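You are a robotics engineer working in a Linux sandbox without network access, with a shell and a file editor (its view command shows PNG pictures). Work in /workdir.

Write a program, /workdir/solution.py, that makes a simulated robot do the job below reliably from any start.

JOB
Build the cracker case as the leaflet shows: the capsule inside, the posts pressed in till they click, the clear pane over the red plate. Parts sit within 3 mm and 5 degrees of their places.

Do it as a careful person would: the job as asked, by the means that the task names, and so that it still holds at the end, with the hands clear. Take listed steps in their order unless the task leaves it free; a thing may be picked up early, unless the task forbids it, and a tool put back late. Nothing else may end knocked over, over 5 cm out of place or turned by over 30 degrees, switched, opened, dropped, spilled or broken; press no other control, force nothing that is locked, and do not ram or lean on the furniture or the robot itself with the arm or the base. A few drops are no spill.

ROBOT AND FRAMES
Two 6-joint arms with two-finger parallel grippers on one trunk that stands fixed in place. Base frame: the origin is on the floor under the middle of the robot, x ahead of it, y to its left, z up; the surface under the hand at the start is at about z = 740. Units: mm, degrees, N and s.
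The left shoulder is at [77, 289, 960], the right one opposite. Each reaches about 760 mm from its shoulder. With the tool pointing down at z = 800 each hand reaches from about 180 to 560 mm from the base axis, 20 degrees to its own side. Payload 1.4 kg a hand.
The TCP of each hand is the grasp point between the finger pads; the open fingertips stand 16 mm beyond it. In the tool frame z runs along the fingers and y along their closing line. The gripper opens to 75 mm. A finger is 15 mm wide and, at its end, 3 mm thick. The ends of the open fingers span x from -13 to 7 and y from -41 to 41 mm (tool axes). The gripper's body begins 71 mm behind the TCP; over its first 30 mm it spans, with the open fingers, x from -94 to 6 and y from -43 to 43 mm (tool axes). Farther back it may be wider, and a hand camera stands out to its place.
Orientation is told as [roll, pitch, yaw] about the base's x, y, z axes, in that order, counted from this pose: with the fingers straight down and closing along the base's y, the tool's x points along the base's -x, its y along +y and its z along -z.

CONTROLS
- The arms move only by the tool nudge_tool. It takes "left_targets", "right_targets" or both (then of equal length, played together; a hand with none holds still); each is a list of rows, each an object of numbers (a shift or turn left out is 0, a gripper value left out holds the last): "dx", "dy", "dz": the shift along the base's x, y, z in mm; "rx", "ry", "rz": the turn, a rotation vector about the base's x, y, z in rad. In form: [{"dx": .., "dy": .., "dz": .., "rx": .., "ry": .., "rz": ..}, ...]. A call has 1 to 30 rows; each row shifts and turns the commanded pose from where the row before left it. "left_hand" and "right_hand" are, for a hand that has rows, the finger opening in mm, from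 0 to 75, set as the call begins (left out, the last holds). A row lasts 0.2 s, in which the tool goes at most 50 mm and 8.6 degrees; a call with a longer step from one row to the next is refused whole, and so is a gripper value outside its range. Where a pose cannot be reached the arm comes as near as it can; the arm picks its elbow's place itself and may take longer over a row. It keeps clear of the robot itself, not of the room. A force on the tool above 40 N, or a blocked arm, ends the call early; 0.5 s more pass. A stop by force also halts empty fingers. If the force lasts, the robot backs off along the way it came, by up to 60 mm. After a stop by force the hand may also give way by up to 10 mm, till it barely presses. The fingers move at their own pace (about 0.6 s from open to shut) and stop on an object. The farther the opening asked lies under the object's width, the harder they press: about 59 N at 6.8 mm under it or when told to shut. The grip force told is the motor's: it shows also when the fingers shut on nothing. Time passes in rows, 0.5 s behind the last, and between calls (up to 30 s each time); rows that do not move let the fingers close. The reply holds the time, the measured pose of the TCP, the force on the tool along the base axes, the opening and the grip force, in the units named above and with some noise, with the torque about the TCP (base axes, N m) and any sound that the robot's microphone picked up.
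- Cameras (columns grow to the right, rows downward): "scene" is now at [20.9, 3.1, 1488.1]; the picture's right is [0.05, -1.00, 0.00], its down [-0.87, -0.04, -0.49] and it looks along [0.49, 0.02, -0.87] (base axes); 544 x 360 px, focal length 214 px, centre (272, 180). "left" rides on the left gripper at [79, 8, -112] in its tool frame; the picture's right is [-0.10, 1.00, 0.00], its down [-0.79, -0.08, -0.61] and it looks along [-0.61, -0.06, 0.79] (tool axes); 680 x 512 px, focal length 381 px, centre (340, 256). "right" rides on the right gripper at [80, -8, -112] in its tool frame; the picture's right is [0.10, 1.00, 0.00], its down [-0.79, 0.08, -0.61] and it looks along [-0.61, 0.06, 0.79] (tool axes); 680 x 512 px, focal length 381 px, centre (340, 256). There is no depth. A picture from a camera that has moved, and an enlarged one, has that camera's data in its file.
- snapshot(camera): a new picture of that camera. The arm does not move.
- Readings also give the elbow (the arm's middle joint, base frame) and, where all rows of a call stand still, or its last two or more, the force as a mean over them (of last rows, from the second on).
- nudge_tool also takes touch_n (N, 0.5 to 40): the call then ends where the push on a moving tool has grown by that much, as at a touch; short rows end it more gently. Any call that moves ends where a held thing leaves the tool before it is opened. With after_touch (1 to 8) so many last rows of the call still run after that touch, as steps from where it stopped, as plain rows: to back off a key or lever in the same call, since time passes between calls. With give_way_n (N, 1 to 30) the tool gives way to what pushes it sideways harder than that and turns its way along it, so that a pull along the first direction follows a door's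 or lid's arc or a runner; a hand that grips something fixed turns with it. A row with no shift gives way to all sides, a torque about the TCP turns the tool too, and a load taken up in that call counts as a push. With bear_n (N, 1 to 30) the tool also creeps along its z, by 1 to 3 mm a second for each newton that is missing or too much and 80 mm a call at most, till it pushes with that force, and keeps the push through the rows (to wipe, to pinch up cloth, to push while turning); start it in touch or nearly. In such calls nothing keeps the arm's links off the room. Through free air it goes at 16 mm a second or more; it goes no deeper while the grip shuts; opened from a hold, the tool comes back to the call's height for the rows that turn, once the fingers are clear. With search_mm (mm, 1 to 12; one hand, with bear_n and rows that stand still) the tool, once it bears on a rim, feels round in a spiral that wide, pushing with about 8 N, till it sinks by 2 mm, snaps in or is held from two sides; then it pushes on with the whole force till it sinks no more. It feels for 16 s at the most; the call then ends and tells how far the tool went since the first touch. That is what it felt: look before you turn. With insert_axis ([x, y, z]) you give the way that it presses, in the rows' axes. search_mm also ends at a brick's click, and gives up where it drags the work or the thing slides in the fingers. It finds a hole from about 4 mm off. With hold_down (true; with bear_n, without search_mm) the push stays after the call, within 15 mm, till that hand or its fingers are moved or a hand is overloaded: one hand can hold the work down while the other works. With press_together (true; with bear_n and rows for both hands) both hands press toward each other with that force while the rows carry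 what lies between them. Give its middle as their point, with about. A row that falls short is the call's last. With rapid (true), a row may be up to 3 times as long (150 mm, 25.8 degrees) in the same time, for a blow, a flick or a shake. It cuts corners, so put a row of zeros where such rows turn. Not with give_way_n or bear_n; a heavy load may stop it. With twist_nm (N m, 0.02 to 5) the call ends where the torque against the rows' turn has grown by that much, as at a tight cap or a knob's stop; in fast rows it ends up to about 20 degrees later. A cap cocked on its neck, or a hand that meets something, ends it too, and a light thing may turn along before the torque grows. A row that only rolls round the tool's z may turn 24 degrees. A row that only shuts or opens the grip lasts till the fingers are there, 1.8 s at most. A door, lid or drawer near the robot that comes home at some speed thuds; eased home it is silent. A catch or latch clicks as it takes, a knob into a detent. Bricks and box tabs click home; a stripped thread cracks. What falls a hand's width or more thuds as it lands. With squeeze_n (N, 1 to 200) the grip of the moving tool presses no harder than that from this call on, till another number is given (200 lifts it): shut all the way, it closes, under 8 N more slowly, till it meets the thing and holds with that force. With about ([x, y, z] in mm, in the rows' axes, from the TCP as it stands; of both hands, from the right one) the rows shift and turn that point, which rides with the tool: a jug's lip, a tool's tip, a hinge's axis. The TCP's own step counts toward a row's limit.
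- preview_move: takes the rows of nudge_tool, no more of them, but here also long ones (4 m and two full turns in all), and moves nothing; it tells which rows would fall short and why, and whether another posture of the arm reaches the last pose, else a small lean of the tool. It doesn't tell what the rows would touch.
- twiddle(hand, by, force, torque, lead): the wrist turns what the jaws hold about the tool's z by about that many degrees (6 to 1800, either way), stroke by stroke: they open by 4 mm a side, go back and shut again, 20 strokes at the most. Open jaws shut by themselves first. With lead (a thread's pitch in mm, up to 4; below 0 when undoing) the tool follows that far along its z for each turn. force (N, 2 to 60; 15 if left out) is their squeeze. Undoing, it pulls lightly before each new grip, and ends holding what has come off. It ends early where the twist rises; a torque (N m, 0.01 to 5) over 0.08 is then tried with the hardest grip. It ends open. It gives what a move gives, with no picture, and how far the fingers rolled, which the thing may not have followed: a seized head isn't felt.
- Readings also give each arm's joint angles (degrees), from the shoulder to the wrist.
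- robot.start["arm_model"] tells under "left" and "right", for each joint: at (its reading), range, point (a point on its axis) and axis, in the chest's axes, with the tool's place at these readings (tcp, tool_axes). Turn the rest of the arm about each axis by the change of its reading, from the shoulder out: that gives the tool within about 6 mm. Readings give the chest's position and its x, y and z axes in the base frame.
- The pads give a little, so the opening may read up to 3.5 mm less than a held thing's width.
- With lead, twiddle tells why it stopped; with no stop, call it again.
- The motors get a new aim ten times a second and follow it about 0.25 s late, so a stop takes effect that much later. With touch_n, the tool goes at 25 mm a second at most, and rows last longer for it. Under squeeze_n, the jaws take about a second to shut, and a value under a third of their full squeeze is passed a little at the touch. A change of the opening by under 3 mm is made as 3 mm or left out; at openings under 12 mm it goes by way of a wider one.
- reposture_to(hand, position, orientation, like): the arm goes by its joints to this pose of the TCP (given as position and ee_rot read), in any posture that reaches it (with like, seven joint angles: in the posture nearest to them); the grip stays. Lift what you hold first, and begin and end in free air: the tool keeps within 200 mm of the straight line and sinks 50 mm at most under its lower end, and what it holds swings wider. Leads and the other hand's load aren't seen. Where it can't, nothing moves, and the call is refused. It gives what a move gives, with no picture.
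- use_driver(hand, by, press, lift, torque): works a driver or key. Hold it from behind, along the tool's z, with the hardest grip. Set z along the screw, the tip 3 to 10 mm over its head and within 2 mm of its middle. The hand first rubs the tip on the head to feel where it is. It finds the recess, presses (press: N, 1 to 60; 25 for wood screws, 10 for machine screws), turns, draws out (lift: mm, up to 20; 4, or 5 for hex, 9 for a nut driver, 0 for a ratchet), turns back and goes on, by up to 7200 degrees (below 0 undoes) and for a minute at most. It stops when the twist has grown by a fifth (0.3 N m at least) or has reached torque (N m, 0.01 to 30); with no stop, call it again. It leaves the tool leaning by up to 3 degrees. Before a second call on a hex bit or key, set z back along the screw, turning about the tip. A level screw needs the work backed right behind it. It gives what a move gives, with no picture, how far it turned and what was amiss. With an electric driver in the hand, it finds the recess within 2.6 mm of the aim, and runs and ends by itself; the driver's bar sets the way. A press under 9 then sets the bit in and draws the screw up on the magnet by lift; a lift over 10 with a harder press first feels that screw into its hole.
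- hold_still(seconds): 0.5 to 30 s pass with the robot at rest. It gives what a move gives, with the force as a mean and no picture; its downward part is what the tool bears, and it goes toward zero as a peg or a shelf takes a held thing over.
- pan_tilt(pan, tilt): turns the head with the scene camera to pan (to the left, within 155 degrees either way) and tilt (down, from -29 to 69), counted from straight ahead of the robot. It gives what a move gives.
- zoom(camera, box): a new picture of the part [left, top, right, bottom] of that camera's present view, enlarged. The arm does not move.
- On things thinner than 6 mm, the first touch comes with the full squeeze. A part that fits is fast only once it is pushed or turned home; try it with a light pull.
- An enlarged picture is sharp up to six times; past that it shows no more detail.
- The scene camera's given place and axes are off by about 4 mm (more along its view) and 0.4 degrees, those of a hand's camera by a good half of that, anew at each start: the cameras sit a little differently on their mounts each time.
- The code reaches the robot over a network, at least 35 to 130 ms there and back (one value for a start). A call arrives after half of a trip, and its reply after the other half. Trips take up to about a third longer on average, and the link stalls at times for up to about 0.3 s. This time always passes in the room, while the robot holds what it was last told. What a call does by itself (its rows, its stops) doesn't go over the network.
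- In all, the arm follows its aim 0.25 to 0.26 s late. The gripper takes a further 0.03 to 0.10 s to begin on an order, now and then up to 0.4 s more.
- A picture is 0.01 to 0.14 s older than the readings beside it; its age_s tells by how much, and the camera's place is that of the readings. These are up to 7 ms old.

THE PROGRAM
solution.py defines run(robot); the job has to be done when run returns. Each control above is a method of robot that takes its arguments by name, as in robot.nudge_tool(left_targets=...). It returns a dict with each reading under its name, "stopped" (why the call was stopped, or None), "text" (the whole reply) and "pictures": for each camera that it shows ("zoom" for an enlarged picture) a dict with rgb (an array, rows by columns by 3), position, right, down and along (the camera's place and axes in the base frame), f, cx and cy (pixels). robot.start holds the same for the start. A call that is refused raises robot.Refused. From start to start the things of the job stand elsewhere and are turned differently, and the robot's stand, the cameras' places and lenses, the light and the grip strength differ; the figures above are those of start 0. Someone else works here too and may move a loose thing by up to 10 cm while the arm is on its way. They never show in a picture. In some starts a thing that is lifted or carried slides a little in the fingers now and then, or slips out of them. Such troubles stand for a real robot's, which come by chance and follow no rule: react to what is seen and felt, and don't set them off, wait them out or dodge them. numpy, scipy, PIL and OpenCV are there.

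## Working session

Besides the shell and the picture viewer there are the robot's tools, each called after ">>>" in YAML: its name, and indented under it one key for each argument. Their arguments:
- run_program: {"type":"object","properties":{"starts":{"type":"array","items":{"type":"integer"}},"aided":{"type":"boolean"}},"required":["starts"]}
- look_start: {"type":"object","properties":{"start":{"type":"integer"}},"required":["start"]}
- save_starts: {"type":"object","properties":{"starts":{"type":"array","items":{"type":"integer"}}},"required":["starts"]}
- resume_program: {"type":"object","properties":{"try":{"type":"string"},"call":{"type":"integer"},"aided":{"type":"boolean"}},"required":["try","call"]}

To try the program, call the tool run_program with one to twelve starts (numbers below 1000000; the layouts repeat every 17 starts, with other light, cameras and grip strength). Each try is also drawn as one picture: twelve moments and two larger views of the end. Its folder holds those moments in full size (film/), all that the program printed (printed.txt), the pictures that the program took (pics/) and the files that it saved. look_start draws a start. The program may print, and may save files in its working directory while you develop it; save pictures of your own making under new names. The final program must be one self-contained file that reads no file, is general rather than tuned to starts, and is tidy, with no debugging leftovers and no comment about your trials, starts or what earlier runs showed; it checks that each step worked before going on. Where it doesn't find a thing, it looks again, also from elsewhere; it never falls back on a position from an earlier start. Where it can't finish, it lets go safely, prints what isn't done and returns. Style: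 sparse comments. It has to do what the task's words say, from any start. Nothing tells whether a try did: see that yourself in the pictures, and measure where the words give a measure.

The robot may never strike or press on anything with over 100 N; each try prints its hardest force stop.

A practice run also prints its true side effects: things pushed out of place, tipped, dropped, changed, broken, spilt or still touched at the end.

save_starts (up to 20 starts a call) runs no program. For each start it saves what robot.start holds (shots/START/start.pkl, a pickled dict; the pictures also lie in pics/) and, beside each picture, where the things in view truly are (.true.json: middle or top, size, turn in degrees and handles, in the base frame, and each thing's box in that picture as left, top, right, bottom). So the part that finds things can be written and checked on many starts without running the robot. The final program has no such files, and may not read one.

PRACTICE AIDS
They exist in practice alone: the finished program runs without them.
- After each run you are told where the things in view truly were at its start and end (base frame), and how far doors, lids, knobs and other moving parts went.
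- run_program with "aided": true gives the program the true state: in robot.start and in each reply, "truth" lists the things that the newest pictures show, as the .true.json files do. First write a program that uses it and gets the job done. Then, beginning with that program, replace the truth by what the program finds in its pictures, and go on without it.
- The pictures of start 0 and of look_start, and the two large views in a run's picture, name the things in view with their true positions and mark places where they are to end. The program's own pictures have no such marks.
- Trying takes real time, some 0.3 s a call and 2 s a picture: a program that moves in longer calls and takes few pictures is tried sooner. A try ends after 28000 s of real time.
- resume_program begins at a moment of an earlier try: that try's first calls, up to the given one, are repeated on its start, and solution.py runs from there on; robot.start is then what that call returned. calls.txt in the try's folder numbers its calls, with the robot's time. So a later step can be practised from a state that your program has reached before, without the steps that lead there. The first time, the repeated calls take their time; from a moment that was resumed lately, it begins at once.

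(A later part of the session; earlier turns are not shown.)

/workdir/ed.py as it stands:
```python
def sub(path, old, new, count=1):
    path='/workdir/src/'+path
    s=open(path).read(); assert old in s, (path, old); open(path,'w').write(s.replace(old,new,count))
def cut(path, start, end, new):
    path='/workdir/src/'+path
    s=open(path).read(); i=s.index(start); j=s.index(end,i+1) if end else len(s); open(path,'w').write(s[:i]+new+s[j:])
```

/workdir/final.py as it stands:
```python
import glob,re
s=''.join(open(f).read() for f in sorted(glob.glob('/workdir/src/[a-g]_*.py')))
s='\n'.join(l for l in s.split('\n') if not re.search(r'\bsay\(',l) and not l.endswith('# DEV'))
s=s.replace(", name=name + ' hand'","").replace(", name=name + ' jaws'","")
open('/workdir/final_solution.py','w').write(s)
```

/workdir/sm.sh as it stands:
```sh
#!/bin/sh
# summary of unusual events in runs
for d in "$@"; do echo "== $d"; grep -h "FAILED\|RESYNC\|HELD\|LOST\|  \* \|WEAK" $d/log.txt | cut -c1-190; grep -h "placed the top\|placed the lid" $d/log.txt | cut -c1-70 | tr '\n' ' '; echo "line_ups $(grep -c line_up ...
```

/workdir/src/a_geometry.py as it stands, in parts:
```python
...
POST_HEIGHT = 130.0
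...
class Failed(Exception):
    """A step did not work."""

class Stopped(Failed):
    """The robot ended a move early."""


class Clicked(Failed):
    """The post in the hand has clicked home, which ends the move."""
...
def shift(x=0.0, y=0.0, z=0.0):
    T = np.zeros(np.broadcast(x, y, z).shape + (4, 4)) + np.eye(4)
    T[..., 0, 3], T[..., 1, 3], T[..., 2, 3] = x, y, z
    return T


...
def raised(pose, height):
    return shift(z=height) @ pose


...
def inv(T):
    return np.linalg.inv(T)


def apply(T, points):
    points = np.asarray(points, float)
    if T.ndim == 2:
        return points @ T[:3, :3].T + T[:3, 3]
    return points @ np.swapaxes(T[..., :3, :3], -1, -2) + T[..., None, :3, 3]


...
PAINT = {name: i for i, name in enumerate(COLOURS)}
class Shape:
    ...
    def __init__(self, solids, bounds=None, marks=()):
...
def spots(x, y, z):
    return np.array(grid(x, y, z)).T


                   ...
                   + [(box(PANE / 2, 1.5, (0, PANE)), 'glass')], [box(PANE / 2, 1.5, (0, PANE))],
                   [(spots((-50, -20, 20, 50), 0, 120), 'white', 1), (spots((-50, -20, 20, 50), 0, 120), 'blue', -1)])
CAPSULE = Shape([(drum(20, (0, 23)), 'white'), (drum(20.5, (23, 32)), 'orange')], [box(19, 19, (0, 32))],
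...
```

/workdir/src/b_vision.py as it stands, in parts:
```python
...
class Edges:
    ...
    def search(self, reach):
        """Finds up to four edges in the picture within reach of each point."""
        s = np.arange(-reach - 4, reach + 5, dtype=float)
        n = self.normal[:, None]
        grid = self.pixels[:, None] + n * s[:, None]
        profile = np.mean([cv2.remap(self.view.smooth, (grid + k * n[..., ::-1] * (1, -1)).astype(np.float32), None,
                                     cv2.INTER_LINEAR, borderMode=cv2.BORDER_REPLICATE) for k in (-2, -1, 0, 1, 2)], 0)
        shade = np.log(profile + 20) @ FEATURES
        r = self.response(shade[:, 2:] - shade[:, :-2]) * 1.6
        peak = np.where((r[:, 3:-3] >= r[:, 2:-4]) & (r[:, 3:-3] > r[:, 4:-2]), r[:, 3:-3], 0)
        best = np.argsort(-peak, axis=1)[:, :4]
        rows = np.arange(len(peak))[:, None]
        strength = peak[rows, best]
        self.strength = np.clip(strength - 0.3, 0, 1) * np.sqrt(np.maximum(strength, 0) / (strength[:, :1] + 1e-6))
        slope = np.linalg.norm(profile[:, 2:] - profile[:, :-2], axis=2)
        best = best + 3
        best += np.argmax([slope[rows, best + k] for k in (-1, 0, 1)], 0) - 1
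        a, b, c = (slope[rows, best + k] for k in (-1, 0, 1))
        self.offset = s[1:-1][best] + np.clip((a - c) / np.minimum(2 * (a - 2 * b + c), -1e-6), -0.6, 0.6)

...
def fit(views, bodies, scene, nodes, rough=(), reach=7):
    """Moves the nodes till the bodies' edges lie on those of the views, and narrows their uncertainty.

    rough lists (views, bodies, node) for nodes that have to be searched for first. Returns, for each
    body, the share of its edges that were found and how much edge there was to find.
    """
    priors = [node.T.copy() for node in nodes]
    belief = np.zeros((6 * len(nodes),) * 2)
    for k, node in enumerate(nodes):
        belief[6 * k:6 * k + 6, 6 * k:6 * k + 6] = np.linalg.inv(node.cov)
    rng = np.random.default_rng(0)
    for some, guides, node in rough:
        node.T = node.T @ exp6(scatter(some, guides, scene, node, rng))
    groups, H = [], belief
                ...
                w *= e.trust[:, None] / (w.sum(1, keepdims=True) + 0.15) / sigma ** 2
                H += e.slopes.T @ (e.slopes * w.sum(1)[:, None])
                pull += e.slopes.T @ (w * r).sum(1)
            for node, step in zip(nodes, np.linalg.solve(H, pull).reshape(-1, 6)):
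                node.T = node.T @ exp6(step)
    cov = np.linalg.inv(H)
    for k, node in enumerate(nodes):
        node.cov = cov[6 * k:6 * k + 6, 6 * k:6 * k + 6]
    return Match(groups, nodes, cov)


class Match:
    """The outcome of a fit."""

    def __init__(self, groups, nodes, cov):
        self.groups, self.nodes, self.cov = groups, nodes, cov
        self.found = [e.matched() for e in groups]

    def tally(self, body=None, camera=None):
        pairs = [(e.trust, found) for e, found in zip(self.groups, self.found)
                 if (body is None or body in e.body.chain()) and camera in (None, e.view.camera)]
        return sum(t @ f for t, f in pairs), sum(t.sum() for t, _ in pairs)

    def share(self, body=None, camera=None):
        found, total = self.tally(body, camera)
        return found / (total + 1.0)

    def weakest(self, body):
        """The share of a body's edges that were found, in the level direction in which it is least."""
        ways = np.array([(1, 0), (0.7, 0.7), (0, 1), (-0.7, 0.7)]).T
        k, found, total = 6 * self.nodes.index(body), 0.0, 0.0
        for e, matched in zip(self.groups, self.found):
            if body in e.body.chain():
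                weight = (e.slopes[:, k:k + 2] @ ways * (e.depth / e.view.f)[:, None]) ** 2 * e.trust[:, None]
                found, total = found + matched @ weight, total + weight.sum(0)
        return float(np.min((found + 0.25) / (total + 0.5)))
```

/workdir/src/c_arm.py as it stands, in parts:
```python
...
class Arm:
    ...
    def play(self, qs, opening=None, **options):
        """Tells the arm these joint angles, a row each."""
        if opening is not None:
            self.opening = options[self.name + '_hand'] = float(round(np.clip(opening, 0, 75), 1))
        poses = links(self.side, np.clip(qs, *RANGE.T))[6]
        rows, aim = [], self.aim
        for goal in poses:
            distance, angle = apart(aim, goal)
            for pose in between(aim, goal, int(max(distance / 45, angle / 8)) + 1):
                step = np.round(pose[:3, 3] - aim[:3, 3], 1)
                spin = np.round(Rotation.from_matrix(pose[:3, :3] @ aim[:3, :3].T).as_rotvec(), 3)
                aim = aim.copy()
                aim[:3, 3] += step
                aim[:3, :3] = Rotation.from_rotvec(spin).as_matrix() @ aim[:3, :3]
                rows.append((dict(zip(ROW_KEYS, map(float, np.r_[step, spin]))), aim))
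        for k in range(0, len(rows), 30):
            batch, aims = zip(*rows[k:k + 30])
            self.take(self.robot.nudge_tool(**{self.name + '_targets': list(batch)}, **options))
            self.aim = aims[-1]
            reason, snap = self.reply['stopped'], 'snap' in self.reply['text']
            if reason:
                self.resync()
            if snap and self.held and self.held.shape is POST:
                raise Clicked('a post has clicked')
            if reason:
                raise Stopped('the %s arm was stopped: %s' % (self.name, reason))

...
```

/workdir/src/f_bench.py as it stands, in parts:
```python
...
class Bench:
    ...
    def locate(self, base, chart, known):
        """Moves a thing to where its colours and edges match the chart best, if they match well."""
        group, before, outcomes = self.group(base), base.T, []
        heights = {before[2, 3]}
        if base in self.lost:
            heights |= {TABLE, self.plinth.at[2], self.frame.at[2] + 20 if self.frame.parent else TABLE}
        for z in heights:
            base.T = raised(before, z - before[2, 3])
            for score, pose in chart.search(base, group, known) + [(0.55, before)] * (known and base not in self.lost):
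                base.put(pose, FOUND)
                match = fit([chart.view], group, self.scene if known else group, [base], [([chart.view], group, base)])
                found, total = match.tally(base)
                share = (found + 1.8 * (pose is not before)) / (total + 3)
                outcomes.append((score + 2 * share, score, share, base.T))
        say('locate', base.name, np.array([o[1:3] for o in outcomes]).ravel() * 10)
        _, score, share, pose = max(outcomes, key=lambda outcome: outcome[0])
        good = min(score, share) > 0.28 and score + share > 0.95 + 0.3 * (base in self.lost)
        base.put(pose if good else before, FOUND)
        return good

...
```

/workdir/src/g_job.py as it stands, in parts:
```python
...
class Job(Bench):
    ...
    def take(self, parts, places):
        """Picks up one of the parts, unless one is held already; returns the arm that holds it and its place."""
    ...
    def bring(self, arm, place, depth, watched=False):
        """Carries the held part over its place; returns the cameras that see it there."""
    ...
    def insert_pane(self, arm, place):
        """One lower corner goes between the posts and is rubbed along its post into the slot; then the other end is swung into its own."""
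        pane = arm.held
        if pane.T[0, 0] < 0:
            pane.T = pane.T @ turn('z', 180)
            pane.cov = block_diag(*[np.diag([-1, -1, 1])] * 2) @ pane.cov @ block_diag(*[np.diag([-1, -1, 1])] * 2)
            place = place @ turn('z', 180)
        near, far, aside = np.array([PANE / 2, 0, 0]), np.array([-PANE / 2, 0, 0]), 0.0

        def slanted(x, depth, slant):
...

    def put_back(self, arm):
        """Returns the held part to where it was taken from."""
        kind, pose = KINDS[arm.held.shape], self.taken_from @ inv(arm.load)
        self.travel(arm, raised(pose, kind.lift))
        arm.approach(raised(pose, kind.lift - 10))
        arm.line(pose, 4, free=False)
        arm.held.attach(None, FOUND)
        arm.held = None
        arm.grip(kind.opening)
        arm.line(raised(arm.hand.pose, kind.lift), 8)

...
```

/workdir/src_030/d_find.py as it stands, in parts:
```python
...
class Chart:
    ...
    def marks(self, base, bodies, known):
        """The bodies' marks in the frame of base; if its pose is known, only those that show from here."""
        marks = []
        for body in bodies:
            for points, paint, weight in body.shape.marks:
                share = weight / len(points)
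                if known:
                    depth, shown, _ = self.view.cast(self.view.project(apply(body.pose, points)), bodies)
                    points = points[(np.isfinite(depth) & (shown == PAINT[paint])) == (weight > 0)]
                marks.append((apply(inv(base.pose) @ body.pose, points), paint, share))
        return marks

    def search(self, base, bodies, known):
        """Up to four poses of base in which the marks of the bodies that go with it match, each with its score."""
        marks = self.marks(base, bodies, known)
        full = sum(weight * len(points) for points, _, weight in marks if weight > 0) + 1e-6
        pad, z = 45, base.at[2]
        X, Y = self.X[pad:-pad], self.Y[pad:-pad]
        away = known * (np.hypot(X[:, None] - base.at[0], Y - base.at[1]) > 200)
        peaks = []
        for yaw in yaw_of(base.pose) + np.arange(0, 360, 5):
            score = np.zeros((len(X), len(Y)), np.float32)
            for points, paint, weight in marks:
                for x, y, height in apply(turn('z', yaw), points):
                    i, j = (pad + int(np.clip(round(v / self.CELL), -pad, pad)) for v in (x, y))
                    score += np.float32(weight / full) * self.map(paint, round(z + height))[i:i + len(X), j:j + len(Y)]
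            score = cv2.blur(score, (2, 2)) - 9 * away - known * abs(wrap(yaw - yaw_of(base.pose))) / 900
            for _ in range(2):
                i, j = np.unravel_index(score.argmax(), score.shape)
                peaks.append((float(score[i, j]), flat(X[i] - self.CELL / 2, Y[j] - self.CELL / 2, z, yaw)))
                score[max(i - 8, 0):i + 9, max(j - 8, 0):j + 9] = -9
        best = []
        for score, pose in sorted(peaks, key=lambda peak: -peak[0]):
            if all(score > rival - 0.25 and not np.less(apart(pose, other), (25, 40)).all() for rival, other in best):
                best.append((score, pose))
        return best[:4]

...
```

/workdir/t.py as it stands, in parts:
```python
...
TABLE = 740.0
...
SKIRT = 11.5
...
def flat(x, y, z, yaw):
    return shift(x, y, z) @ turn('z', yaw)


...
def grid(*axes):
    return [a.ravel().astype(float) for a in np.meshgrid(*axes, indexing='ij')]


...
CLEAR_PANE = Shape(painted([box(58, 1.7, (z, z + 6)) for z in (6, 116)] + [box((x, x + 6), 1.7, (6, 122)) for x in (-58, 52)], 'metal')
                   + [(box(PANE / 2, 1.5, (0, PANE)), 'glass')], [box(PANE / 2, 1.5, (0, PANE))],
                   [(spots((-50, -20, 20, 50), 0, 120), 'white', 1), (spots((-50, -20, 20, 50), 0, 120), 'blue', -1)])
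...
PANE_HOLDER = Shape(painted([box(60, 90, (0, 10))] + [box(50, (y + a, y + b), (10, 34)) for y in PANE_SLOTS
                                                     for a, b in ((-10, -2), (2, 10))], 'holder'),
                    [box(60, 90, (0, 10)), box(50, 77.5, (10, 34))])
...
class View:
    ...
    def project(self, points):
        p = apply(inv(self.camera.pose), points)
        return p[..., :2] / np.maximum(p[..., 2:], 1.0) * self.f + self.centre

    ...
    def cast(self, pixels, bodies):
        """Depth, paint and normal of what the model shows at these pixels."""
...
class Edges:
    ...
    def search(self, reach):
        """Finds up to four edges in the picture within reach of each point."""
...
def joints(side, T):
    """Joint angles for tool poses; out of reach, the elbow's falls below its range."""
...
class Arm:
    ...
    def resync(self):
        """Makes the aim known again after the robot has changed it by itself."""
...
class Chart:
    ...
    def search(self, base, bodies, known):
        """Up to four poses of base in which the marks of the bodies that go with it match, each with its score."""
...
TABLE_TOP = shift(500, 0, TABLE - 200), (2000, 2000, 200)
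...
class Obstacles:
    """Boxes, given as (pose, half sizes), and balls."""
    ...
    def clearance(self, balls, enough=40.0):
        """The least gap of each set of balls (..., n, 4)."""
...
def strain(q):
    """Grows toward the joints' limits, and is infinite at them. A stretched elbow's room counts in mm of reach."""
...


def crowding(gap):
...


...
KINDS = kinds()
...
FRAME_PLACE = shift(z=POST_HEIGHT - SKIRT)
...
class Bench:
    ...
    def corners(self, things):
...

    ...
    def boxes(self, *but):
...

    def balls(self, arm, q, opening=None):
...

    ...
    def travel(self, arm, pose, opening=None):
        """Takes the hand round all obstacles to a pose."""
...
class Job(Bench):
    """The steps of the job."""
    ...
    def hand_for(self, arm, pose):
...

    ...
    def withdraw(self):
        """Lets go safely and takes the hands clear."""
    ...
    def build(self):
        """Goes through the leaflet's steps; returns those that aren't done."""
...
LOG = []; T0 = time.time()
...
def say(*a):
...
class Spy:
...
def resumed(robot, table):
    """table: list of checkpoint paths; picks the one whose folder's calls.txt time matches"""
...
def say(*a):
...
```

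```bash
cd /workdir && ./sm.sh runs/035_* | grep -v WEAK | cut -c1-200
```

```text
== runs/035_start136
[48] FAILED-INJECT holder
[51] FAILED set_post a post is not seen where it was
[86] FAILED-INJECT plinth post
[90] FAILED set_post the plinth is not seen where it was
[138] FAILED-INJECT holder last
[142] FAILED set_post a post is not seen where it was
[187] FAILED-INJECT rack
[190] FAILED set_pane a blue pane is not seen where it was
[243] FAILED-INJECT plinth pane
[248] FAILED set_pane the plinth is not seen where it was
[320] FAILED-INJECT rack last
[325] FAILED set_pane the clear pane is not seen where it was
[341] FAILED set_pane the clear pane is not seen where it was
[354] FAILED set_pane the clear pane is not seen where it was
[412] FAILED-INJECT plinth frame
[416] FAILED set_cover the plinth is not seen where it was
[458] FAILED-INJECT plinth lid
[462] FAILED set_cover the plinth is not seen where it was
[447] placed the top frame [ 0.5 -0.2 -0.1 -0.1 -0.  -0.1] [487] placed the lid [ 0.2  0.1  1.  -0.2 -0.   0. ] line_ups 20 entered 6 ends 20 press 4
```

```bash
cd /workdir && awk -F'[][]' '$2>=320 && $2<=375' runs/035_start136/log.txt | grep -v "0.0s $\|0.1s $\|WEAK" | grep -v "locate the \(plinth\|top\|lid\)" | cut -c1-170 | head -50
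```

```text
[320] fit 191 0.4s  plin:0.87/0.81 pane:0.80/0.38 <ight hand 1.7mm 0.2d>
[320] placed a blue pane [-0.   0.4  0.2 -0.3  0.2 -0.1]
[320] == checkpoint set_pane sim 564 real 645
[320] FAILED-INJECT rack last
[320] choose [2.8] (0,) 0
[320] take the clear pane right tilt 40 [  0.   0. 115.] place [  0. -70.   0.   0.   0.   0.]
[324] fit 192 0.1s  hold:0.22/0.13 pane:0.24/0.27 <ight hand 1.1mm 0.2d>
[324] fit 193 0.1s  hold:0.22/0.17 <ne holder 11.5mm 2.3d> pane:0.12/0.14 <ight hand 1.3mm 0.2d>
[325] fit 194 0.2s  hold:0.24/0.24 pane:0.22/0.22 <lear pane 1.6mm 7.3d> <ight hand 1.7mm 0.4d>
[325] fit 195 0.2s  hold:0.25/0.25 pane:0.16/0.17 <lear pane 4.4mm 6.8d> <ight hand 1.6mm 0.4d>
[325] FAILED set_pane the clear pane is not seen where it was
[333] fit 205 0.0s  <the lid 4.1mm 0.3d>
[333] fit 206 0.0s  <the lid 4.1mm 0.3d>
[333] fit 207 0.0s  <the lid 4.1mm 0.3d>
[333] fit 208 0.0s  <the lid 4.1mm 0.3d>
[333] fit 209 0.0s  <the lid 4.5mm 0.2d>
[333] fit 210 0.0s  hold:0.30/0.25 <ne holder 16.6mm 3.4d>
[333] fit 211 0.0s  hold:0.12/0.08 <ne holder 5.8mm 2.2d>
[333] fit 212 0.0s  hold:0.25/0.13 <ne holder 5.0mm 5.3d>
[333] fit 213 0.0s  hold:0.14/0.10 <ne holder 5.5mm 1.6d>
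[333] fit 214 0.0s  hold:0.39/0.31 <ne holder 11.3mm 1.3d>
[333] locate the pane holder [-90.    3.4 -90.    1.7 -90.    2.9 -90.    1.8   5.5   3.8]
[336] fit 215 0.0s  hold:0.26/0.26 <ne holder 15.6mm 2.1d>
[336] fit 216 0.0s  hold:0.14/0.09 <ne holder 4.9mm 2.7d>
[336] fit 217 0.0s  hold:0.21/0.11 <ne holder 6.2mm 6.0d>
[336] fit 218 0.0s  hold:0.17/0.17 <ne holder 23.2mm 2.3d>
[336] fit 219 0.0s  <ne holder 16.2mm 2.4d>
[336] locate the pane holder [-90.    3.  -90.    1.8 -90.    2.5 -90.    2.    5.5   5. ]
[338] fit 220 0.4s  hold:0.31/0.28 pane:0.29/0.28 pane:0.69/0.20 pane:0.76/0.23
[338] choose [3.1] (0,) 0
[338] take the clear pane right tilt 48 [  0.   0. 115.] place [  0. -70.   0.   0.   0.   0.]
[340] fit 221 0.1s  hold:0.25/0.13 <ne holder 5.5mm 1.0d> pane:0.23/0.24 <ight hand 4.9mm 0.9d>
[340] fit 222 0.1s  hold:0.26/0.17 <ne holder 12.7mm 4.2d> pane:0.23/0.24 <ight hand 2.6mm 0.7d>
[341] fit 223 0.2s  hold:0.22/0.21 pane:0.23/0.22 <lear pane 5.0mm 5.6d> <ight hand 2.2mm 0.3d>
[341] fit 224 0.2s  hold:0.17/0.14 pane:0.17/0.17 <lear pane 5.2mm 5.6d> <ight hand 1.9mm 0.5d>
[341] FAILED set_pane the clear pane is not seen where it was
[349] fit 234 0.0s  <the lid 4.2mm 0.2d>
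[349] fit 235 0.0s  <the lid 4.2mm 0.2d>
[349] fit 236 0.0s  <the lid 4.1mm 0.2d>
[349] fit 237 0.0s  <the lid 4.2mm 0.2d>
[349] fit 239 0.0s  hold:0.21/0.20 <ne holder 12.3mm 3.2d>
[349] fit 240 0.0s  hold:0.12/0.08
[349] fit 241 0.0s  hold:0.22/0.13 <ne holder 4.5mm 7.6d>
[349] fit 242 0.0s  hold:0.18/0.12 <ne holder 4.6mm 0.7d>
[349] locate the pane holder [-90.    2.7 -90.    1.7 -90.    2.7 -90.    2.2   5.5   4.6]
[351] fit 244 0.5s  hold:0.36/0.30 pane:0.26/0.23 <lear pane 0.3mm 0.7d> pane:0.76/0.21 pane:0.79/0.23
[351] choose [4.1] (0,) 0
[351] take the clear pane right tilt 40 [  0.   0. 115.] place [  0. -70.   0.   0.   0.   0.]
[353] fit 245 0.1s  hold:0.28/0.25 pane:0.14/0.16 <ight hand 2.7mm 0.4d>
[353] fit 246 0.1s  hold:0.22/0.18 <ne holder 15.1mm 3.6d> pane:0.17/0.17 <ight hand 1.2mm 0.2d>
```

```bash
cd /workdir && python3 - <<'E'
from ed import *
sub('d_find.py','''                    depth, shown, _ = self.view.cast(self.view.project(apply(body.pose, points)), bodies)
                    points = points[(np.isfinite(depth) & (shown == PAINT[paint])) == (weight > 0)]
''','''                    world = apply(body.pose, points)
                    depth, shown, _ = self.view.cast(self.view.project(world), bodies)
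                    in_front = depth > apply(inv(self.view.camera.pose), world)[:, 2] - 12
                    points = points[in_front if weight > 0 else shown != PAINT[paint]]
''')
sub('d_find.py','''        full = sum(weight * len(points) for points, _, weight in marks if weight > 0) + 1e-6
''','''        full = max(sum(weight * len(points) for points, _, weight in marks if weight > 0), 0.2)
''')
sub('a_geometry.py','''                   [(spots((-50, -20, 20, 50), 0, 120), 'white', 1), (spots((-50, -20, 20, 50), 0, 120), 'blue', -1)])''',
'''                   [(spots((-50, -20, 20, 50), 0, 120), 'white', 1), (spots((-50, -20, 20, 50), 0, 120), 'blue', -1),
                    (spots((-75, 75), 0, (120, 138)), 'white', -0.7)])''')
E
cat > inj.py <<'E'

def run(robot):
    robot = Spy(robot)
    j = resumed(robot, ['035_start136/ck_320_set_pane.pkl'])
    j.rack.T = shift(-45, 0) @ j.rack.T
    def insert_pane(self, arm, place):
        self.travel(arm, self.hand_for(arm, raised(place, POST_HEIGHT + 22)))
        raise Failed('test')
    Job.insert_pane = insert_pane
    print(j.build()); j.withdraw()
    pickle.dump(LOG, open('log.pkl', 'wb'))
E
./mk.sh inj.py; head -c 1500 tb2.py; ls shots
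```

```text
EDGE=[250,200,300,250,250,200,250,200,250,250,300,200,300,250,250,200,200]
if __name__=='__main__':
  for n in range(17):
    things=world(n); pl,fr,lid,cap,ph,rk=things[:6]; posts=things[6:10]; panes=things[10:]; t=time.time()
    B=lambda *ex:[x for b in things if not any(e in b.chain() for e in ex) for x in boxes_of(b)]
    R=rack_place(rk,panes,B(rk,cap,pl,*posts),EDGE[n]); d=log6(inv(rk.T)@R); old=rk.T; rk.T=R
    blue=[panes[0],panes[2],panes[3]]
    jobs=[(KINDS[POST],[p.pose for p in posts],POST_PLACES),(KINDS[BLUE_PANE],[p.pose for p in blue],PANE_PLACES[1:]),(KINDS[CLEAR_PANE],[panes[1].pose],PANE_PLACES[:1]),(KINDS[FRAME],[fr.pose],[FRAME_PLACE]),(KINDS[LID],[lid.pose],[LID_PLACE])]
    W=work_place(pl,jobs,B(pl,cap)+boxes_of(rk,old),EDGE[n])
    s='%2d rack %3d %3d  pl %s -> %s rot %d %.1fs |'%(n,d[1],d[5],pl.at[:2].astype(int),W[:2,3].astype(int),wrap(yaw_of(W)-yaw_of(pl.T)),time.time()-t)
    for k,poses,places in jobs[1:]:
        for place in places:
            c=[taking_costs(sd,k,poses[-1])+putting_costs(sd,k,W@place,k.grasps).min(0) for sd in (1,-1)]; sd=int(np.argmin([x.min() for x in c])); 
            s+=' %s%.1f(%d)'%('LR'[sd],c[sd].min(),180.1-lean_of(k.grasps[c[sd].argmin()]))
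    print(s)
0
1
10
11
12
13
14
15
16
2
3
4
5
6
7
8
9
```

>>> resume_program:
  try: "035_start136"
  call: 274

```text
start 136: the program ran to its end; ended at 584 s after 67 calls; force stops 0; side effects: none; picture: runs/036_start136/film.png
truly, at the start (base frame, mm): case plinth middle [524.0, -29.0, 755.0], turned 154.0 degrees; blue pane middle [576.0, -266.0, 814.0], turned -85.0 degrees; blue pane middle [441.0, -277.0, 814.0], turned -85.0 degrees; blue pane middle [531.0, -270.0, 814.0], turned -85.0 degrees; clear pane middle [486.0, -273.0, 814.0], turned -85.0 degrees; drying capsule middle [311.0, -65.0, 756.0], turned 99.0 degrees; top frame middle [399.0, 218.0, 750.0], turned 164.0 degrees; case lid middle [654.0, 306.0, 758.0], turned -67.0 degrees; slotted post middle [353.0, -143.0, 820.0], turned -98.0 degrees; slotted post middle [346.0, -195.0, 820.0], turned -98.0 degrees; slotted post middle [339.0, -246.0, 820.0], turned -98.0 degrees; slotted post middle [331.0, -298.0, 820.0], turned -98.0 degrees; post holder middle [342.0, -221.0, 751.0], turned -98.0 degrees; pane holder middle [508.0, -272.0, 757.0], turned -85.0 degrees; white cracker box lid flap middle [445.0, -424.0, 741.0], turned to 0.0 degrees (shut 90.0, open 0.0); white cracker box left lid wing middle [335.0, -517.0, 741.0], turned to 0.0 degrees (shut 90.0, open 0.0)
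truly, at the end (base frame, mm): case plinth middle [345.0, 5.0, 755.0], turned -102.0 degrees; blue pane middle [545.0, -254.0, 814.0], turned -71.0 degrees; blue pane middle [331.0, -63.0, 828.0], turned 168.0 degrees; blue pane middle [415.0, -8.0, 828.0], turned 78.0 degrees; clear pane middle [459.0, -281.0, 814.0], turned -71.0 degrees; drying capsule middle [346.0, 5.0, 780.0], turned -164.0 degrees; top frame middle [399.0, 218.0, 750.0], turned 164.0 degrees; case lid middle [654.0, 306.0, 758.0], turned -67.0 degrees; slotted post middle [429.0, 60.0, 822.0], turned -101.0 degrees; slotted post middle [400.0, -77.0, 822.0], turned -11.0 degrees; slotted post middle [292.0, 88.0, 822.0], turned -11.0 degrees; slotted post middle [263.0, -49.0, 822.0], turned -11.0 degrees; white cracker box left lid wing middle [335.0, -517.0, 741.0], turned to 0.0 degrees (shut 90.0, open 0.0); white cracker box left back ear middle [325.0, -621.0, 741.0], turned to 0.0 degrees (shut 90.0, open 0.0); white cracker box lid middle [445.0, -520.0, 741.0], turned to 0.0 degrees (shut 90.0, open 0.0); white cracker box lid flap middle [445.0, -424.0, 741.0], turned to 0.0 degrees (shut 90.0, open 0.0)
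truly, parts that move: white cracker box lid flap turns from 90 (shut) to 0 (open) degrees: 0 at the start, 0 to 0 on the way, 0 at the end; white cracker box left lid wing turns from 90 (shut) to 0 (open) degrees: 0 at the start, 0 to 0 on the way, 0 at the end; white cracker box left back ear turns from 90 (shut) to 0 (open) degrees: 0 at the start, 0 to 0 on the way, 0 at the end; white cracker box back wall turns from 90 (shut) to 0 (open) degrees: -0 at the start, -0 to -0 on the way, -0 at the end; white cracker box right back ear turns from 90 (shut) to 0 (open) degrees: 0 at the start, 0 to 0 on the way, 0 at the end; white cracker box left side turns from 90 (shut) to 0 (open) degrees: 0 at the start, 0 to 0 on the way, 0 at the end; white cracker box lid turns from 90 (shut) to 0 (open) degrees: 0 at the start, 0 to 0 on the way, 0 at the end; white cracker box right lid wing turns from 90 (shut) to 0 (open) degrees: 0 at the start, 0 to 0 on the way, 0 at the end
Mishap: the clear pane is not seen where it was
Mishap: the clear pane is not seen where it was
Mishap: the clear pane is not seen where it was
Mishap: the clear pane is not seen where it was
Mishap: the clear pane is not seen where it was
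['the clear pane', 'the top frame', 'the lid']
```

>>> resume_program:
  try: "035_start136"
  call: 320

```text
start 136: the program ran to its end; ended at 653 s after 64 calls; force stops 0; side effects: none; picture: runs/037_start136/film.png
truly, at the start (base frame, mm): case plinth middle [524.0, -29.0, 755.0], turned 154.0 degrees; blue pane middle [576.0, -266.0, 814.0], turned -85.0 degrees; blue pane middle [441.0, -277.0, 814.0], turned -85.0 degrees; blue pane middle [531.0, -270.0, 814.0], turned -85.0 degrees; clear pane middle [486.0, -273.0, 814.0], turned -85.0 degrees; drying capsule middle [311.0, -65.0, 756.0], turned 99.0 degrees; top frame middle [399.0, 218.0, 750.0], turned 164.0 degrees; case lid middle [654.0, 306.0, 758.0], turned -67.0 degrees; slotted post middle [353.0, -143.0, 820.0], turned -98.0 degrees; slotted post middle [346.0, -195.0, 820.0], turned -98.0 degrees; slotted post middle [339.0, -246.0, 820.0], turned -98.0 degrees; slotted post middle [331.0, -298.0, 820.0], turned -98.0 degrees; post holder middle [342.0, -221.0, 751.0], turned -98.0 degrees; pane holder middle [508.0, -272.0, 757.0], turned -85.0 degrees; white cracker box lid flap middle [445.0, -424.0, 741.0], turned to 0.0 degrees (shut 90.0, open 0.0); white cracker box left lid wing middle [335.0, -517.0, 741.0], turned to 0.0 degrees (shut 90.0, open 0.0)
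truly, at the end (base frame, mm): case plinth middle [349.0, -10.0, 755.0], turned 174.0 degrees; blue pane middle [419.0, -17.0, 828.0], turned 84.0 degrees; blue pane middle [279.0, -3.0, 828.0], turned 84.0 degrees; blue pane middle [342.0, -80.0, 828.0], turned -6.0 degrees; clear pane middle [459.0, -281.0, 814.0], turned -71.0 degrees; drying capsule middle [349.0, -11.0, 780.0], turned 112.0 degrees; top frame middle [399.0, 218.0, 750.0], turned 164.0 degrees; case lid middle [654.0, 306.0, 758.0], turned -67.0 degrees; slotted post middle [412.0, -87.0, 822.0], turned 175.0 degrees; slotted post middle [273.0, -73.0, 822.0], turned -95.0 degrees; slotted post middle [426.0, 52.0, 822.0], turned -95.0 degrees; slotted post middle [286.0, 66.0, 822.0], turned -95.0 degrees; white cracker box left lid wing middle [335.0, -517.0, 741.0], turned to 0.0 degrees (shut 90.0, open 0.0); white cracker box left back ear middle [325.0, -621.0, 741.0], turned to 0.0 degrees (shut 90.0, open 0.0); white cracker box lid flap middle [445.0, -424.0, 741.0], turned to 0.0 degrees (shut 90.0, open 0.0); white cracker box lid middle [445.0, -520.0, 741.0], turned to 0.0 degrees (shut 90.0, open 0.0)
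truly, parts that move: white cracker box lid flap turns from 90 (shut) to 0 (open) degrees: 0 at the start, 0 to 0 on the way, 0 at the end; white cracker box left lid wing turns from 90 (shut) to 0 (open) degrees: 0 at the start, 0 to 0 on the way, 0 at the end; white cracker box right lid wing turns from 90 (shut) to 0 (open) degrees: 0 at the start, 0 to 0 on the way, 0 at the end; white cracker box lid turns from 90 (shut) to 0 (open) degrees: 0 at the start, 0 to 0 on the way, 0 at the end; white cracker box left back ear turns from 90 (shut) to 0 (open) degrees: 0 at the start, 0 to 0 on the way, 0 at the end
Mishap: the clear pane is not seen where it was
Mishap: the clear pane is not seen where it was
Mishap: the clear pane is not seen where it was
Mishap: the clear pane is not seen where it was
Mishap: the clear pane is not seen where it was
['the clear pane', 'the top frame', 'the lid']
```

```bash
cd /workdir && cat runs/037_start136/log.txt | grep -v "0.0s $\|0.1s $\|WEAK" | grep -v "locate the \(plinth\|top\|lid\)\|<the lid" | cut -c1-150 | head -30; tail -3 runs/037_start136/log.txt | cut -c1-150
```

```text
[322] choose [2.8] (0,) 0
[322] take the clear pane right tilt 40 [  0.   0. 115.] place [  0. -70.   0.   0.   0.   0.]
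[326] fit 192 0.2s  hold:0.26/0.21 pane:0.26/0.29 <ight hand 1.3mm 0.3d>
[326] fit 193 0.2s  hold:0.25/0.13 <ne holder 13.5mm 0.9d> pane:0.19/0.19 <ight hand 1.3mm 0.3d>
[327] fit 194 0.2s  hold:0.21/0.18 pane:0.23/0.25 <lear pane 1.2mm 6.7d> <ight hand 1.5mm 0.3d>
[327] fit 195 0.3s  hold:0.29/0.23 pane:0.28/0.25 <lear pane 7.5mm 19.8d> <ight hand 1.5mm 0.3d>
[327] FAILED set_pane the clear pane is not seen where it was
[335] fit 208 0.1s  hold:0.17/0.10
[335] fit 209 0.0s  hold:0.26/0.26 <ne holder 8.0mm 0.1d>
[335] fit 210 0.1s  hold:0.23/0.23 <ne holder 14.4mm 0.6d>
[335] fit 211 0.0s  hold:0.29/0.29 <ne holder 10.9mm 0.5d>
[335] fit 212 0.0s  hold:0.42/0.30 <ne holder 11.8mm 1.1d>
[335] locate the pane holder [9.5 1.9 9.3 2.8 8.9 2.4 8.8 3.1 5.5 4.1]
[337] fit 213 0.4s  hold:0.22/0.21 <ne holder 8.0mm 1.2d> pane:0.23/0.24 <lear pane 3.4mm 0.6d> pane:0.83/0.21 pane:0.79/0.23
[337] choose [3.1] (0,) 0
[337] take the clear pane right tilt 48 [  0.   0. 115.] place [  0. -70.   0.   0.   0.   0.]
[339] fit 214 0.1s  hold:0.18/0.18 pane:0.18/0.18 <ight hand 6.0mm 1.1d>
[339] fit 215 0.1s  hold:0.14/0.17 pane:0.14/0.17
[340] fit 216 0.2s  hold:0.15/0.15 pane:0.15/0.15 <lear pane 0.7mm 1.9d> <ight hand 5.1mm 0.9d>
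[340] fit 217 0.2s  hold:0.17/0.17 pane:0.17/0.17 <lear pane 13.4mm 3.4d> <ight hand 7.4mm 1.2d>
[340] FAILED set_pane the clear pane is not seen where it was
[348] fit 231 0.0s  hold:0.10/0.08 <ne holder 8.8mm 2.9d>
[348] fit 232 0.0s  hold:0.28/0.28 <ne holder 15.6mm 0.3d>
[348] fit 233 0.0s  hold:0.14/0.10 <ne holder 12.0mm 2.6d>
[348] fit 234 0.0s  hold:0.08/0.06 <ne holder 6.5mm 4.5d>
[348] fit 235 0.0s  hold:0.25/0.25
[348] locate the pane holder [9.5 1.3 9.4 3.  9.3 1.6 9.1 1.  5.5 2.4]
[350] fit 236 0.4s  hold:0.20/0.20 <ne holder 8.2mm 3.3d> pane:0.24/0.23 <lear pane 2.2mm 0.6d> pane:0.73/0.21 pane:0.79/0.23
[350] choose [3.9] (0,) 0
[350] take the clear pane right tilt 40 [  0.   0. 115.] place [  0. -70.   0.   0.   0.   0.]
[379] fit 287 0.2s  hold:0.19/0.21 pane:0.19/0.21 <lear pane 0.5mm 0.9d> <ight hand 6.3mm 1.0d>
[379] fit 288 0.2s  hold:0.17/0.19 pane:0.17/0.19 <lear pane 1.7mm 1.9d>
[379] FAILED set_pane the clear pane is not seen where it was
```

```bash
cd /workdir && python3 - <<'E'
from ed import *
sub('f_bench.py','''            for score, pose in chart.search(base, group, known) + [(0.55, before)] * (known and base not in self.lost):
''','''            starts = chart.search(base, group, known) + [(0.55, before)] * (known and base not in self.lost)
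            if [thing.shape for thing in group] == [PANE_HOLDER, CLEAR_PANE]:
                # With so little colour left, the holder has to be found by its edges.
                starts += [(0.4, step @ before) for step in shift(*grid(range(-96, 97, 16), range(-96, 97, 16)))]
            for score, pose in starts:
''')
sub('f_bench.py',"say('locate', base.name, np.array([o[1:3] for o in outcomes]).ravel() * 10)","say('locate', base.name, np.array([o[1:3] for o in sorted(outcomes, key=lambda o: -o[0])[:8]]).ravel() * 10)")
E
./mk.sh inj.py
```

```text
(no output)
```

>>> resume_program:
  try: "035_start136"
  call: 320

```text
start 136: the program ran to its end; ended at 701 s after 68 calls; force stops 0; side effects: none; picture: runs/038_start136/film.png
truly, at the start (base frame, mm): case plinth middle [524.0, -29.0, 755.0], turned 154.0 degrees; blue pane middle [576.0, -266.0, 814.0], turned -85.0 degrees; blue pane middle [441.0, -277.0, 814.0], turned -85.0 degrees; blue pane middle [531.0, -270.0, 814.0], turned -85.0 degrees; clear pane middle [486.0, -273.0, 814.0], turned -85.0 degrees; drying capsule middle [311.0, -65.0, 756.0], turned 99.0 degrees; top frame middle [399.0, 218.0, 750.0], turned 164.0 degrees; case lid middle [654.0, 306.0, 758.0], turned -67.0 degrees; slotted post middle [353.0, -143.0, 820.0], turned -98.0 degrees; slotted post middle [346.0, -195.0, 820.0], turned -98.0 degrees; slotted post middle [339.0, -246.0, 820.0], turned -98.0 degrees; slotted post middle [331.0, -298.0, 820.0], turned -98.0 degrees; post holder middle [342.0, -221.0, 751.0], turned -98.0 degrees; pane holder middle [508.0, -272.0, 757.0], turned -85.0 degrees; white cracker box lid flap middle [445.0, -424.0, 741.0], turned to 0.0 degrees (shut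 90.0, open 0.0); white cracker box left lid wing middle [335.0, -517.0, 741.0], turned to 0.0 degrees (shut 90.0, open 0.0)
truly, at the end (base frame, mm): case plinth middle [349.0, -10.0, 755.0], turned 174.0 degrees; blue pane middle [419.0, -17.0, 828.0], turned 84.0 degrees; blue pane middle [279.0, -3.0, 828.0], turned 84.0 degrees; blue pane middle [342.0, -80.0, 828.0], turned -6.0 degrees; clear pane middle [458.0, -280.0, 814.0], turned -69.0 degrees; drying capsule middle [349.0, -11.0, 780.0], turned 112.0 degrees; top frame middle [399.0, 218.0, 750.0], turned 164.0 degrees; case lid middle [654.0, 306.0, 758.0], turned -67.0 degrees; slotted post middle [412.0, -87.0, 822.0], turned 175.0 degrees; slotted post middle [273.0, -73.0, 822.0], turned -95.0 degrees; slotted post middle [426.0, 52.0, 822.0], turned -95.0 degrees; slotted post middle [286.0, 66.0, 822.0], turned -95.0 degrees; white cracker box left lid wing middle [335.0, -517.0, 741.0], turned to 0.0 degrees (shut 90.0, open 0.0); white cracker box left back ear middle [325.0, -621.0, 741.0], turned to 0.0 degrees (shut 90.0, open 0.0); white cracker box lid flap middle [445.0, -424.0, 741.0], turned to 0.0 degrees (shut 90.0, open 0.0); white cracker box lid middle [445.0, -520.0, 741.0], turned to 0.0 degrees (shut 90.0, open 0.0)
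truly, parts that move: white cracker box lid flap turns from 90 (shut) to 0 (open) degrees: 0 at the start, 0 to 0 on the way, 0 at the end; white cracker box left lid wing turns from 90 (shut) to 0 (open) degrees: 0 at the start, 0 to 0 on the way, 0 at the end; white cracker box lid turns from 90 (shut) to 0 (open) degrees: 0 at the start, 0 to 0 on the way, 0 at the end; white cracker box left back ear turns from 90 (shut) to 0 (open) degrees: 0 at the start, 0 to 0 on the way, 0 at the end
Mishap: the clear pane is not seen where it was
Mishap: test
Mishap: test
Mishap: test
Mishap: test
['the clear pane', 'the top frame', 'the lid']
```

```bash
cd /workdir && cat runs/038_start136/log.txt | grep -v "\] fit " | grep -v "locate the \(plinth\|top\|lid\)\|WEAK" | cut -c1-150 | head -30; tail -12 runs/038_start136/calls.txt | tr '\n' ';'
```

```text
[322] choose [2.8] (0,) 0
[322] take the clear pane right tilt 40 [  0.   0. 115.] place [  0. -70.   0.   0.   0.   0.]
[327] FAILED set_pane the clear pane is not seen where it was
[335] locate the pane holder [4.  7.9 4.  7.8 4.  7.8 4.  7.7 4.  7.7 4.  7.6 4.  7.6 4.  6.4]
[337] choose [3.3] (0,) 0
[337] take the clear pane right tilt 48 [  0.   0. 115.] place [  0. -70.   0.   0.   0.   0.]
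[340] at grasp [-0.8  1.8 -1.2 -0.   0.   0.1]
[341] width 2.0
[343] FAILED set_pane test
[355] FAILED set_pane test
[367] FAILED set_pane test
[379] FAILED set_pane test
377 672.8 s zoom;378 679.9 s nudge_tool;379 680.9 s nudge_tool;380 681.7 s reposture_to;381 683.1 s nudge_tool;382 683.9 s reposture_to;383 688.2 s nudge_tool;384 690.2 s nudge_tool;385 692.6 s nudge_tool;386 694.2 s nudge_tool;387 696.3 s nudge_tool;388 700.5 s nudge_tool;
```

```bash
cd /workdir && python3 - <<'E'
from ed import *
sub('a_geometry.py','''class Stopped(Failed):
    """The robot ended a move early."""


''','')
sub('c_arm.py','raise Stopped(','raise Failed(',5)
sub('b_vision.py','return Match(groups, nodes, cov)','return Match(groups, nodes)')
sub('b_vision.py','''    def __init__(self, groups, nodes, cov):
        self.groups, self.nodes, self.cov = groups, nodes, cov''','''    def __init__(self, groups, nodes):
        self.groups, self.nodes = groups, nodes''')
sub('b_vision.py','''    rough lists (views, bodies, node) for nodes that have to be searched for first. Returns, for each
    body, the share of its edges that were found and how much edge there was to find.
''','''    rough lists (views, bodies, node) for nodes that have to be searched for first.
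''')
sub('b_vision.py','''    """The outcome of a fit."""''','''    """The outcome of a fit: which of the expected edges were found."""''')
sub('b_vision.py','''        grid = self.pixels[:, None] + n * s[:, None]
        profile = np.mean([cv2.remap(self.view.smooth, (grid + k''','''        line = self.pixels[:, None] + n * s[:, None]
        profile = np.mean([cv2.remap(self.view.smooth, (line + k''')
sub('g_job.py','''        """One lower corner goes between the posts and is rubbed along its post into the slot; then the other end is swung into its own."""''',
'''        """Rubs one lower corner along its post into the slot, swings the other end into its own, and lowers the pane."""''')
E
grep -n "Stopped" src/*.py; cp -r src src_039; python3 final.py && cp final_solution.py solution.py && python3 -m py_compile solution.py && grep -n "#" solution.py | cut -c1-150; grep -n "say\|checkpoint\|DEV\|open(\|pickle\|print" solution.py; tail -50 solution.py
```

```text
35:# ---------------------------------------------------------------- poses
109:# ---------------------------------------------------------------- shapes
111:# Shades against the table's: logarithms of brightness, of red over green and of blue over green.
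208:# The plinth's frame lies on its top face, with the red plate toward -y; a post's at its shoulder;
209:# a pane's in the middle of its lower edge; the others' in the middle of their undersides.
244:# ---------------------------------------------------------------- fitting models to pictures
517:# ---------------------------------------------------------------- the arms
519:# Joints: swing, shoulder, elbow, wrist pitch, wrist roll, spin.
521:STRAIGHT = 13.76  # the elbow's angle at which the arm is longest
524:STIFFNESS = np.array([1.4, 1.4, 1.4, 0.175, 0.175, 0.175])  # N m a degree
525:FRICTION = np.array([0.2, 0.6, 0.4, 0.3, 0.25, 0.3])  # degrees of lag
798:# ---------------------------------------------------------------- finding things on the table
899:# ---------------------------------------------------------------- planning
1174:# ---------------------------------------------------------------- looking and moving
1225:    # -- looking
1309:                # With so little colour left, the holder has to be found by its edges.
1361:    # -- moving
1468:# ---------------------------------------------------------------- the job
1863:                    print('While withdrawing:', reason)
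1879:                print('Mishap:', reason)
1901:    print('Not done: ' + ', '.join(missing) if missing else 'The cracker case is built.')
        """Lets go safely and takes the hands clear."""
        for arm in sorted(self.arms, key=lambda arm: arm.held is not None):
            for _ in range(2):
                try:
                    arm.resync()
                    self.rise(arm)
                    if arm.held:
                        self.put_back(arm)
                    self.park(arm)
                    break
                except self.troubles as reason:
                    print('While withdrawing:', reason)

    def attempt(self, step, *arguments):
        """Does a step; after a mishap it frees the hands, looks at the whole table again and tries anew."""
        count = len(self.placed)
        for self.mishaps in range(TRIES):
            try:
                for arm in self.arms * bool(self.mishaps):
                    arm.resync()
                    self.rise(arm)
                if self.mishaps or not self.edge:
                    self.survey()
                if len(self.placed) == count:
                    step(*arguments)
                return True
            except self.troubles as reason:
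                print('Mishap:', reason)
        return False

    def build(self):
        """Goes through the leaflet's steps; returns those that aren't done."""
        steps = [('the capsule', self.set_capsule), (None, self.place_plinth)]
        steps += [('a post', self.set_post)] * 4 + [(None, self.draw_rack)]
        steps += [('a blue pane', self.set_pane, BLUE_PANE, PANE_PLACES[1:])] * 3
        steps += [('the clear pane', self.set_pane, CLEAR_PANE, PANE_PLACES[:1]),
                  ('the top frame', self.set_cover, self.frame, FRAME_PLACE, SKIRT),
                  ('the lid', self.set_cover, self.lid, LID_PLACE, PLUG)]
        for arm in self.arms:
            arm.resync()
        while steps and (self.attempt(*steps[0][1:]) or not steps[0][0]):
            steps.pop(0)
        return [name for name, *_ in steps if name]


def run(robot):
    job = Job(robot)
    missing = job.build()
    job.withdraw()
    print('Not done: ' + ', '.join(missing) if missing else 'The cracker case is built.')
```

```bash
cd /workdir && python3 - <<'E'
from ed import *
sub('g_job.py','''    def put_back(self, arm):
        """Returns the held part to where it was taken from."""
        kind, pose = KINDS[arm.held.shape], self.taken_from @ inv(arm.load)
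''','''    def free_spot(self, arm):
        """A place on the table for the held part."""
        z = TABLE - arm.held.shape.corners[:, 2].min()
        places = flat(*grid(np.arange(self.edge + 70, 600, 25), range(-400, 401, 25), z, range(0, 360, 30)))
        q = joints(arm.side, np.array([places, raised(places, 45)]) @ inv(arm.load))
        obstacles = Obstacles([fixture for fixture in self.fixtures if fixture is not TABLE_TOP] + self.boxes())
        return places[np.argmin(strain(q).sum(0) + crowding(obstacles.clearance(self.balls(arm, q[0])) - 12))]

    def set_down(self, arm, place):
        kind, pose = KINDS[arm.held.shape], place @ inv(arm.load)
''')
sub('g_job.py','''        """Lets go safely and takes the hands clear."""
        for arm in sorted(self.arms, key=lambda arm: arm.held is not None):
            for _ in range(2):
''','''        """Takes the hands clear; a held part goes back to where it came from, or else onto the table."""
        for arm in sorted(self.arms, key=lambda arm: arm.held is not None):
            for failures in range(3):
''')
sub('g_job.py','''                        self.put_back(arm)
''','''                        self.set_down(arm, self.free_spot(arm) if failures else self.taken_from)
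''')
E
cat > inj.py <<'E'

def run(robot):
    robot = Spy(robot)
    j = resumed(robot, ['033_start136/ck_284_set_pane.pkl'])
    j.fixtures = [TABLE_TOP if f[1] == TABLE_TOP[1] else f for f in j.fixtures]
    for a in j.arms: a.resync()
    arm, place = j.take([j.frame], [FRAME_PLACE])
    j.bring(arm, place, SKIRT, True)
    j.taken_from = shift(900, 0, 740)
    j.withdraw()
    pickle.dump(LOG, open('log.pkl', 'wb'))
E
./mk.sh inj.py
```

```text
(no output)
```

>>> resume_program:
  try: "033_start136"
  call: 284

```text
start 136: the program ran to its end; ended at 544 s after 24 calls; force stops 0; side effects: none; picture: runs/039_start136/film.png
truly, at the start (base frame, mm): case plinth middle [524.0, -29.0, 755.0], turned 154.0 degrees; blue pane middle [576.0, -266.0, 814.0], turned -85.0 degrees; blue pane middle [441.0, -277.0, 814.0], turned -85.0 degrees; blue pane middle [531.0, -270.0, 814.0], turned -85.0 degrees; clear pane middle [486.0, -273.0, 814.0], turned -85.0 degrees; drying capsule middle [311.0, -65.0, 756.0], turned 99.0 degrees; top frame middle [399.0, 218.0, 750.0], turned 164.0 degrees; case lid middle [654.0, 306.0, 758.0], turned -67.0 degrees; slotted post middle [353.0, -143.0, 820.0], turned -98.0 degrees; slotted post middle [346.0, -195.0, 820.0], turned -98.0 degrees; slotted post middle [339.0, -246.0, 820.0], turned -98.0 degrees; slotted post middle [331.0, -298.0, 820.0], turned -98.0 degrees; post holder middle [342.0, -221.0, 751.0], turned -98.0 degrees; pane holder middle [508.0, -272.0, 757.0], turned -85.0 degrees; white cracker box lid flap middle [445.0, -424.0, 741.0], turned to 0.0 degrees (shut 90.0, open 0.0); white cracker box left lid wing middle [335.0, -517.0, 741.0], turned to 0.0 degrees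 (shut 90.0, open 0.0)
truly, at the end (base frame, mm): case plinth middle [349.0, -10.0, 755.0], turned 174.0 degrees; blue pane middle [343.0, -80.0, 828.0], turned 174.0 degrees; blue pane middle [279.0, -4.0, 828.0], turned -96.0 degrees; blue pane middle [419.0, -17.0, 828.0], turned -96.0 degrees; clear pane middle [357.0, 59.0, 828.0], turned 174.0 degrees; drying capsule middle [349.0, -11.0, 780.0], turned 112.0 degrees; top frame middle [421.0, 254.0, 750.0], turned -180.0 degrees; case lid middle [654.0, 306.0, 758.0], turned -67.0 degrees; slotted post middle [273.0, -74.0, 822.0], turned -95.0 degrees; slotted post middle [412.0, -87.0, 822.0], turned 175.0 degrees; slotted post middle [426.0, 52.0, 822.0], turned -5.0 degrees; slotted post middle [286.0, 66.0, 822.0], turned -95.0 degrees; white cracker box left lid wing middle [335.0, -517.0, 741.0], turned to 0.0 degrees (shut 90.0, open 0.0); white cracker box left back ear middle [325.0, -621.0, 741.0], turned to 0.0 degrees (shut 90.0, open 0.0); white cracker box lid flap middle [445.0, -424.0, 741.0], turned to 0.0 degrees (shut 90.0, open 0.0); white cracker box lid middle [445.0, -520.0, 741.0], turned to 0.0 degrees (shut 90.0, open 0.0)
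truly, parts that move: white cracker box lid flap turns from 90 (shut) to 0 (open) degrees: 0 at the start, 0 to 0 on the way, 0 at the end; white cracker box left lid wing turns from 90 (shut) to 0 (open) degrees: 0 at the start, 0 to 0 on the way, 0 at the end; white cracker box left back ear turns from 90 (shut) to 0 (open) degrees: 0 at the start, 0 to 0 on the way, 0 at the end; white cracker box back wall turns from 90 (shut) to 0 (open) degrees: -0 at the start, -0 to -0 on the way, -0 at the end; white cracker box right back ear turns from 90 (shut) to 0 (open) degrees: 0 at the start, 0 to 0 on the way, 0 at the end; white cracker box lid turns from 90 (shut) to 0 (open) degrees: 0 at the start, 0 to 0 on the way, 0 at the end; white cracker box left side turns from 90 (shut) to 0 (open) degrees: 0 at the start, 0 to 0 on the way, 0 at the end
While withdrawing: a place is out of reach
```

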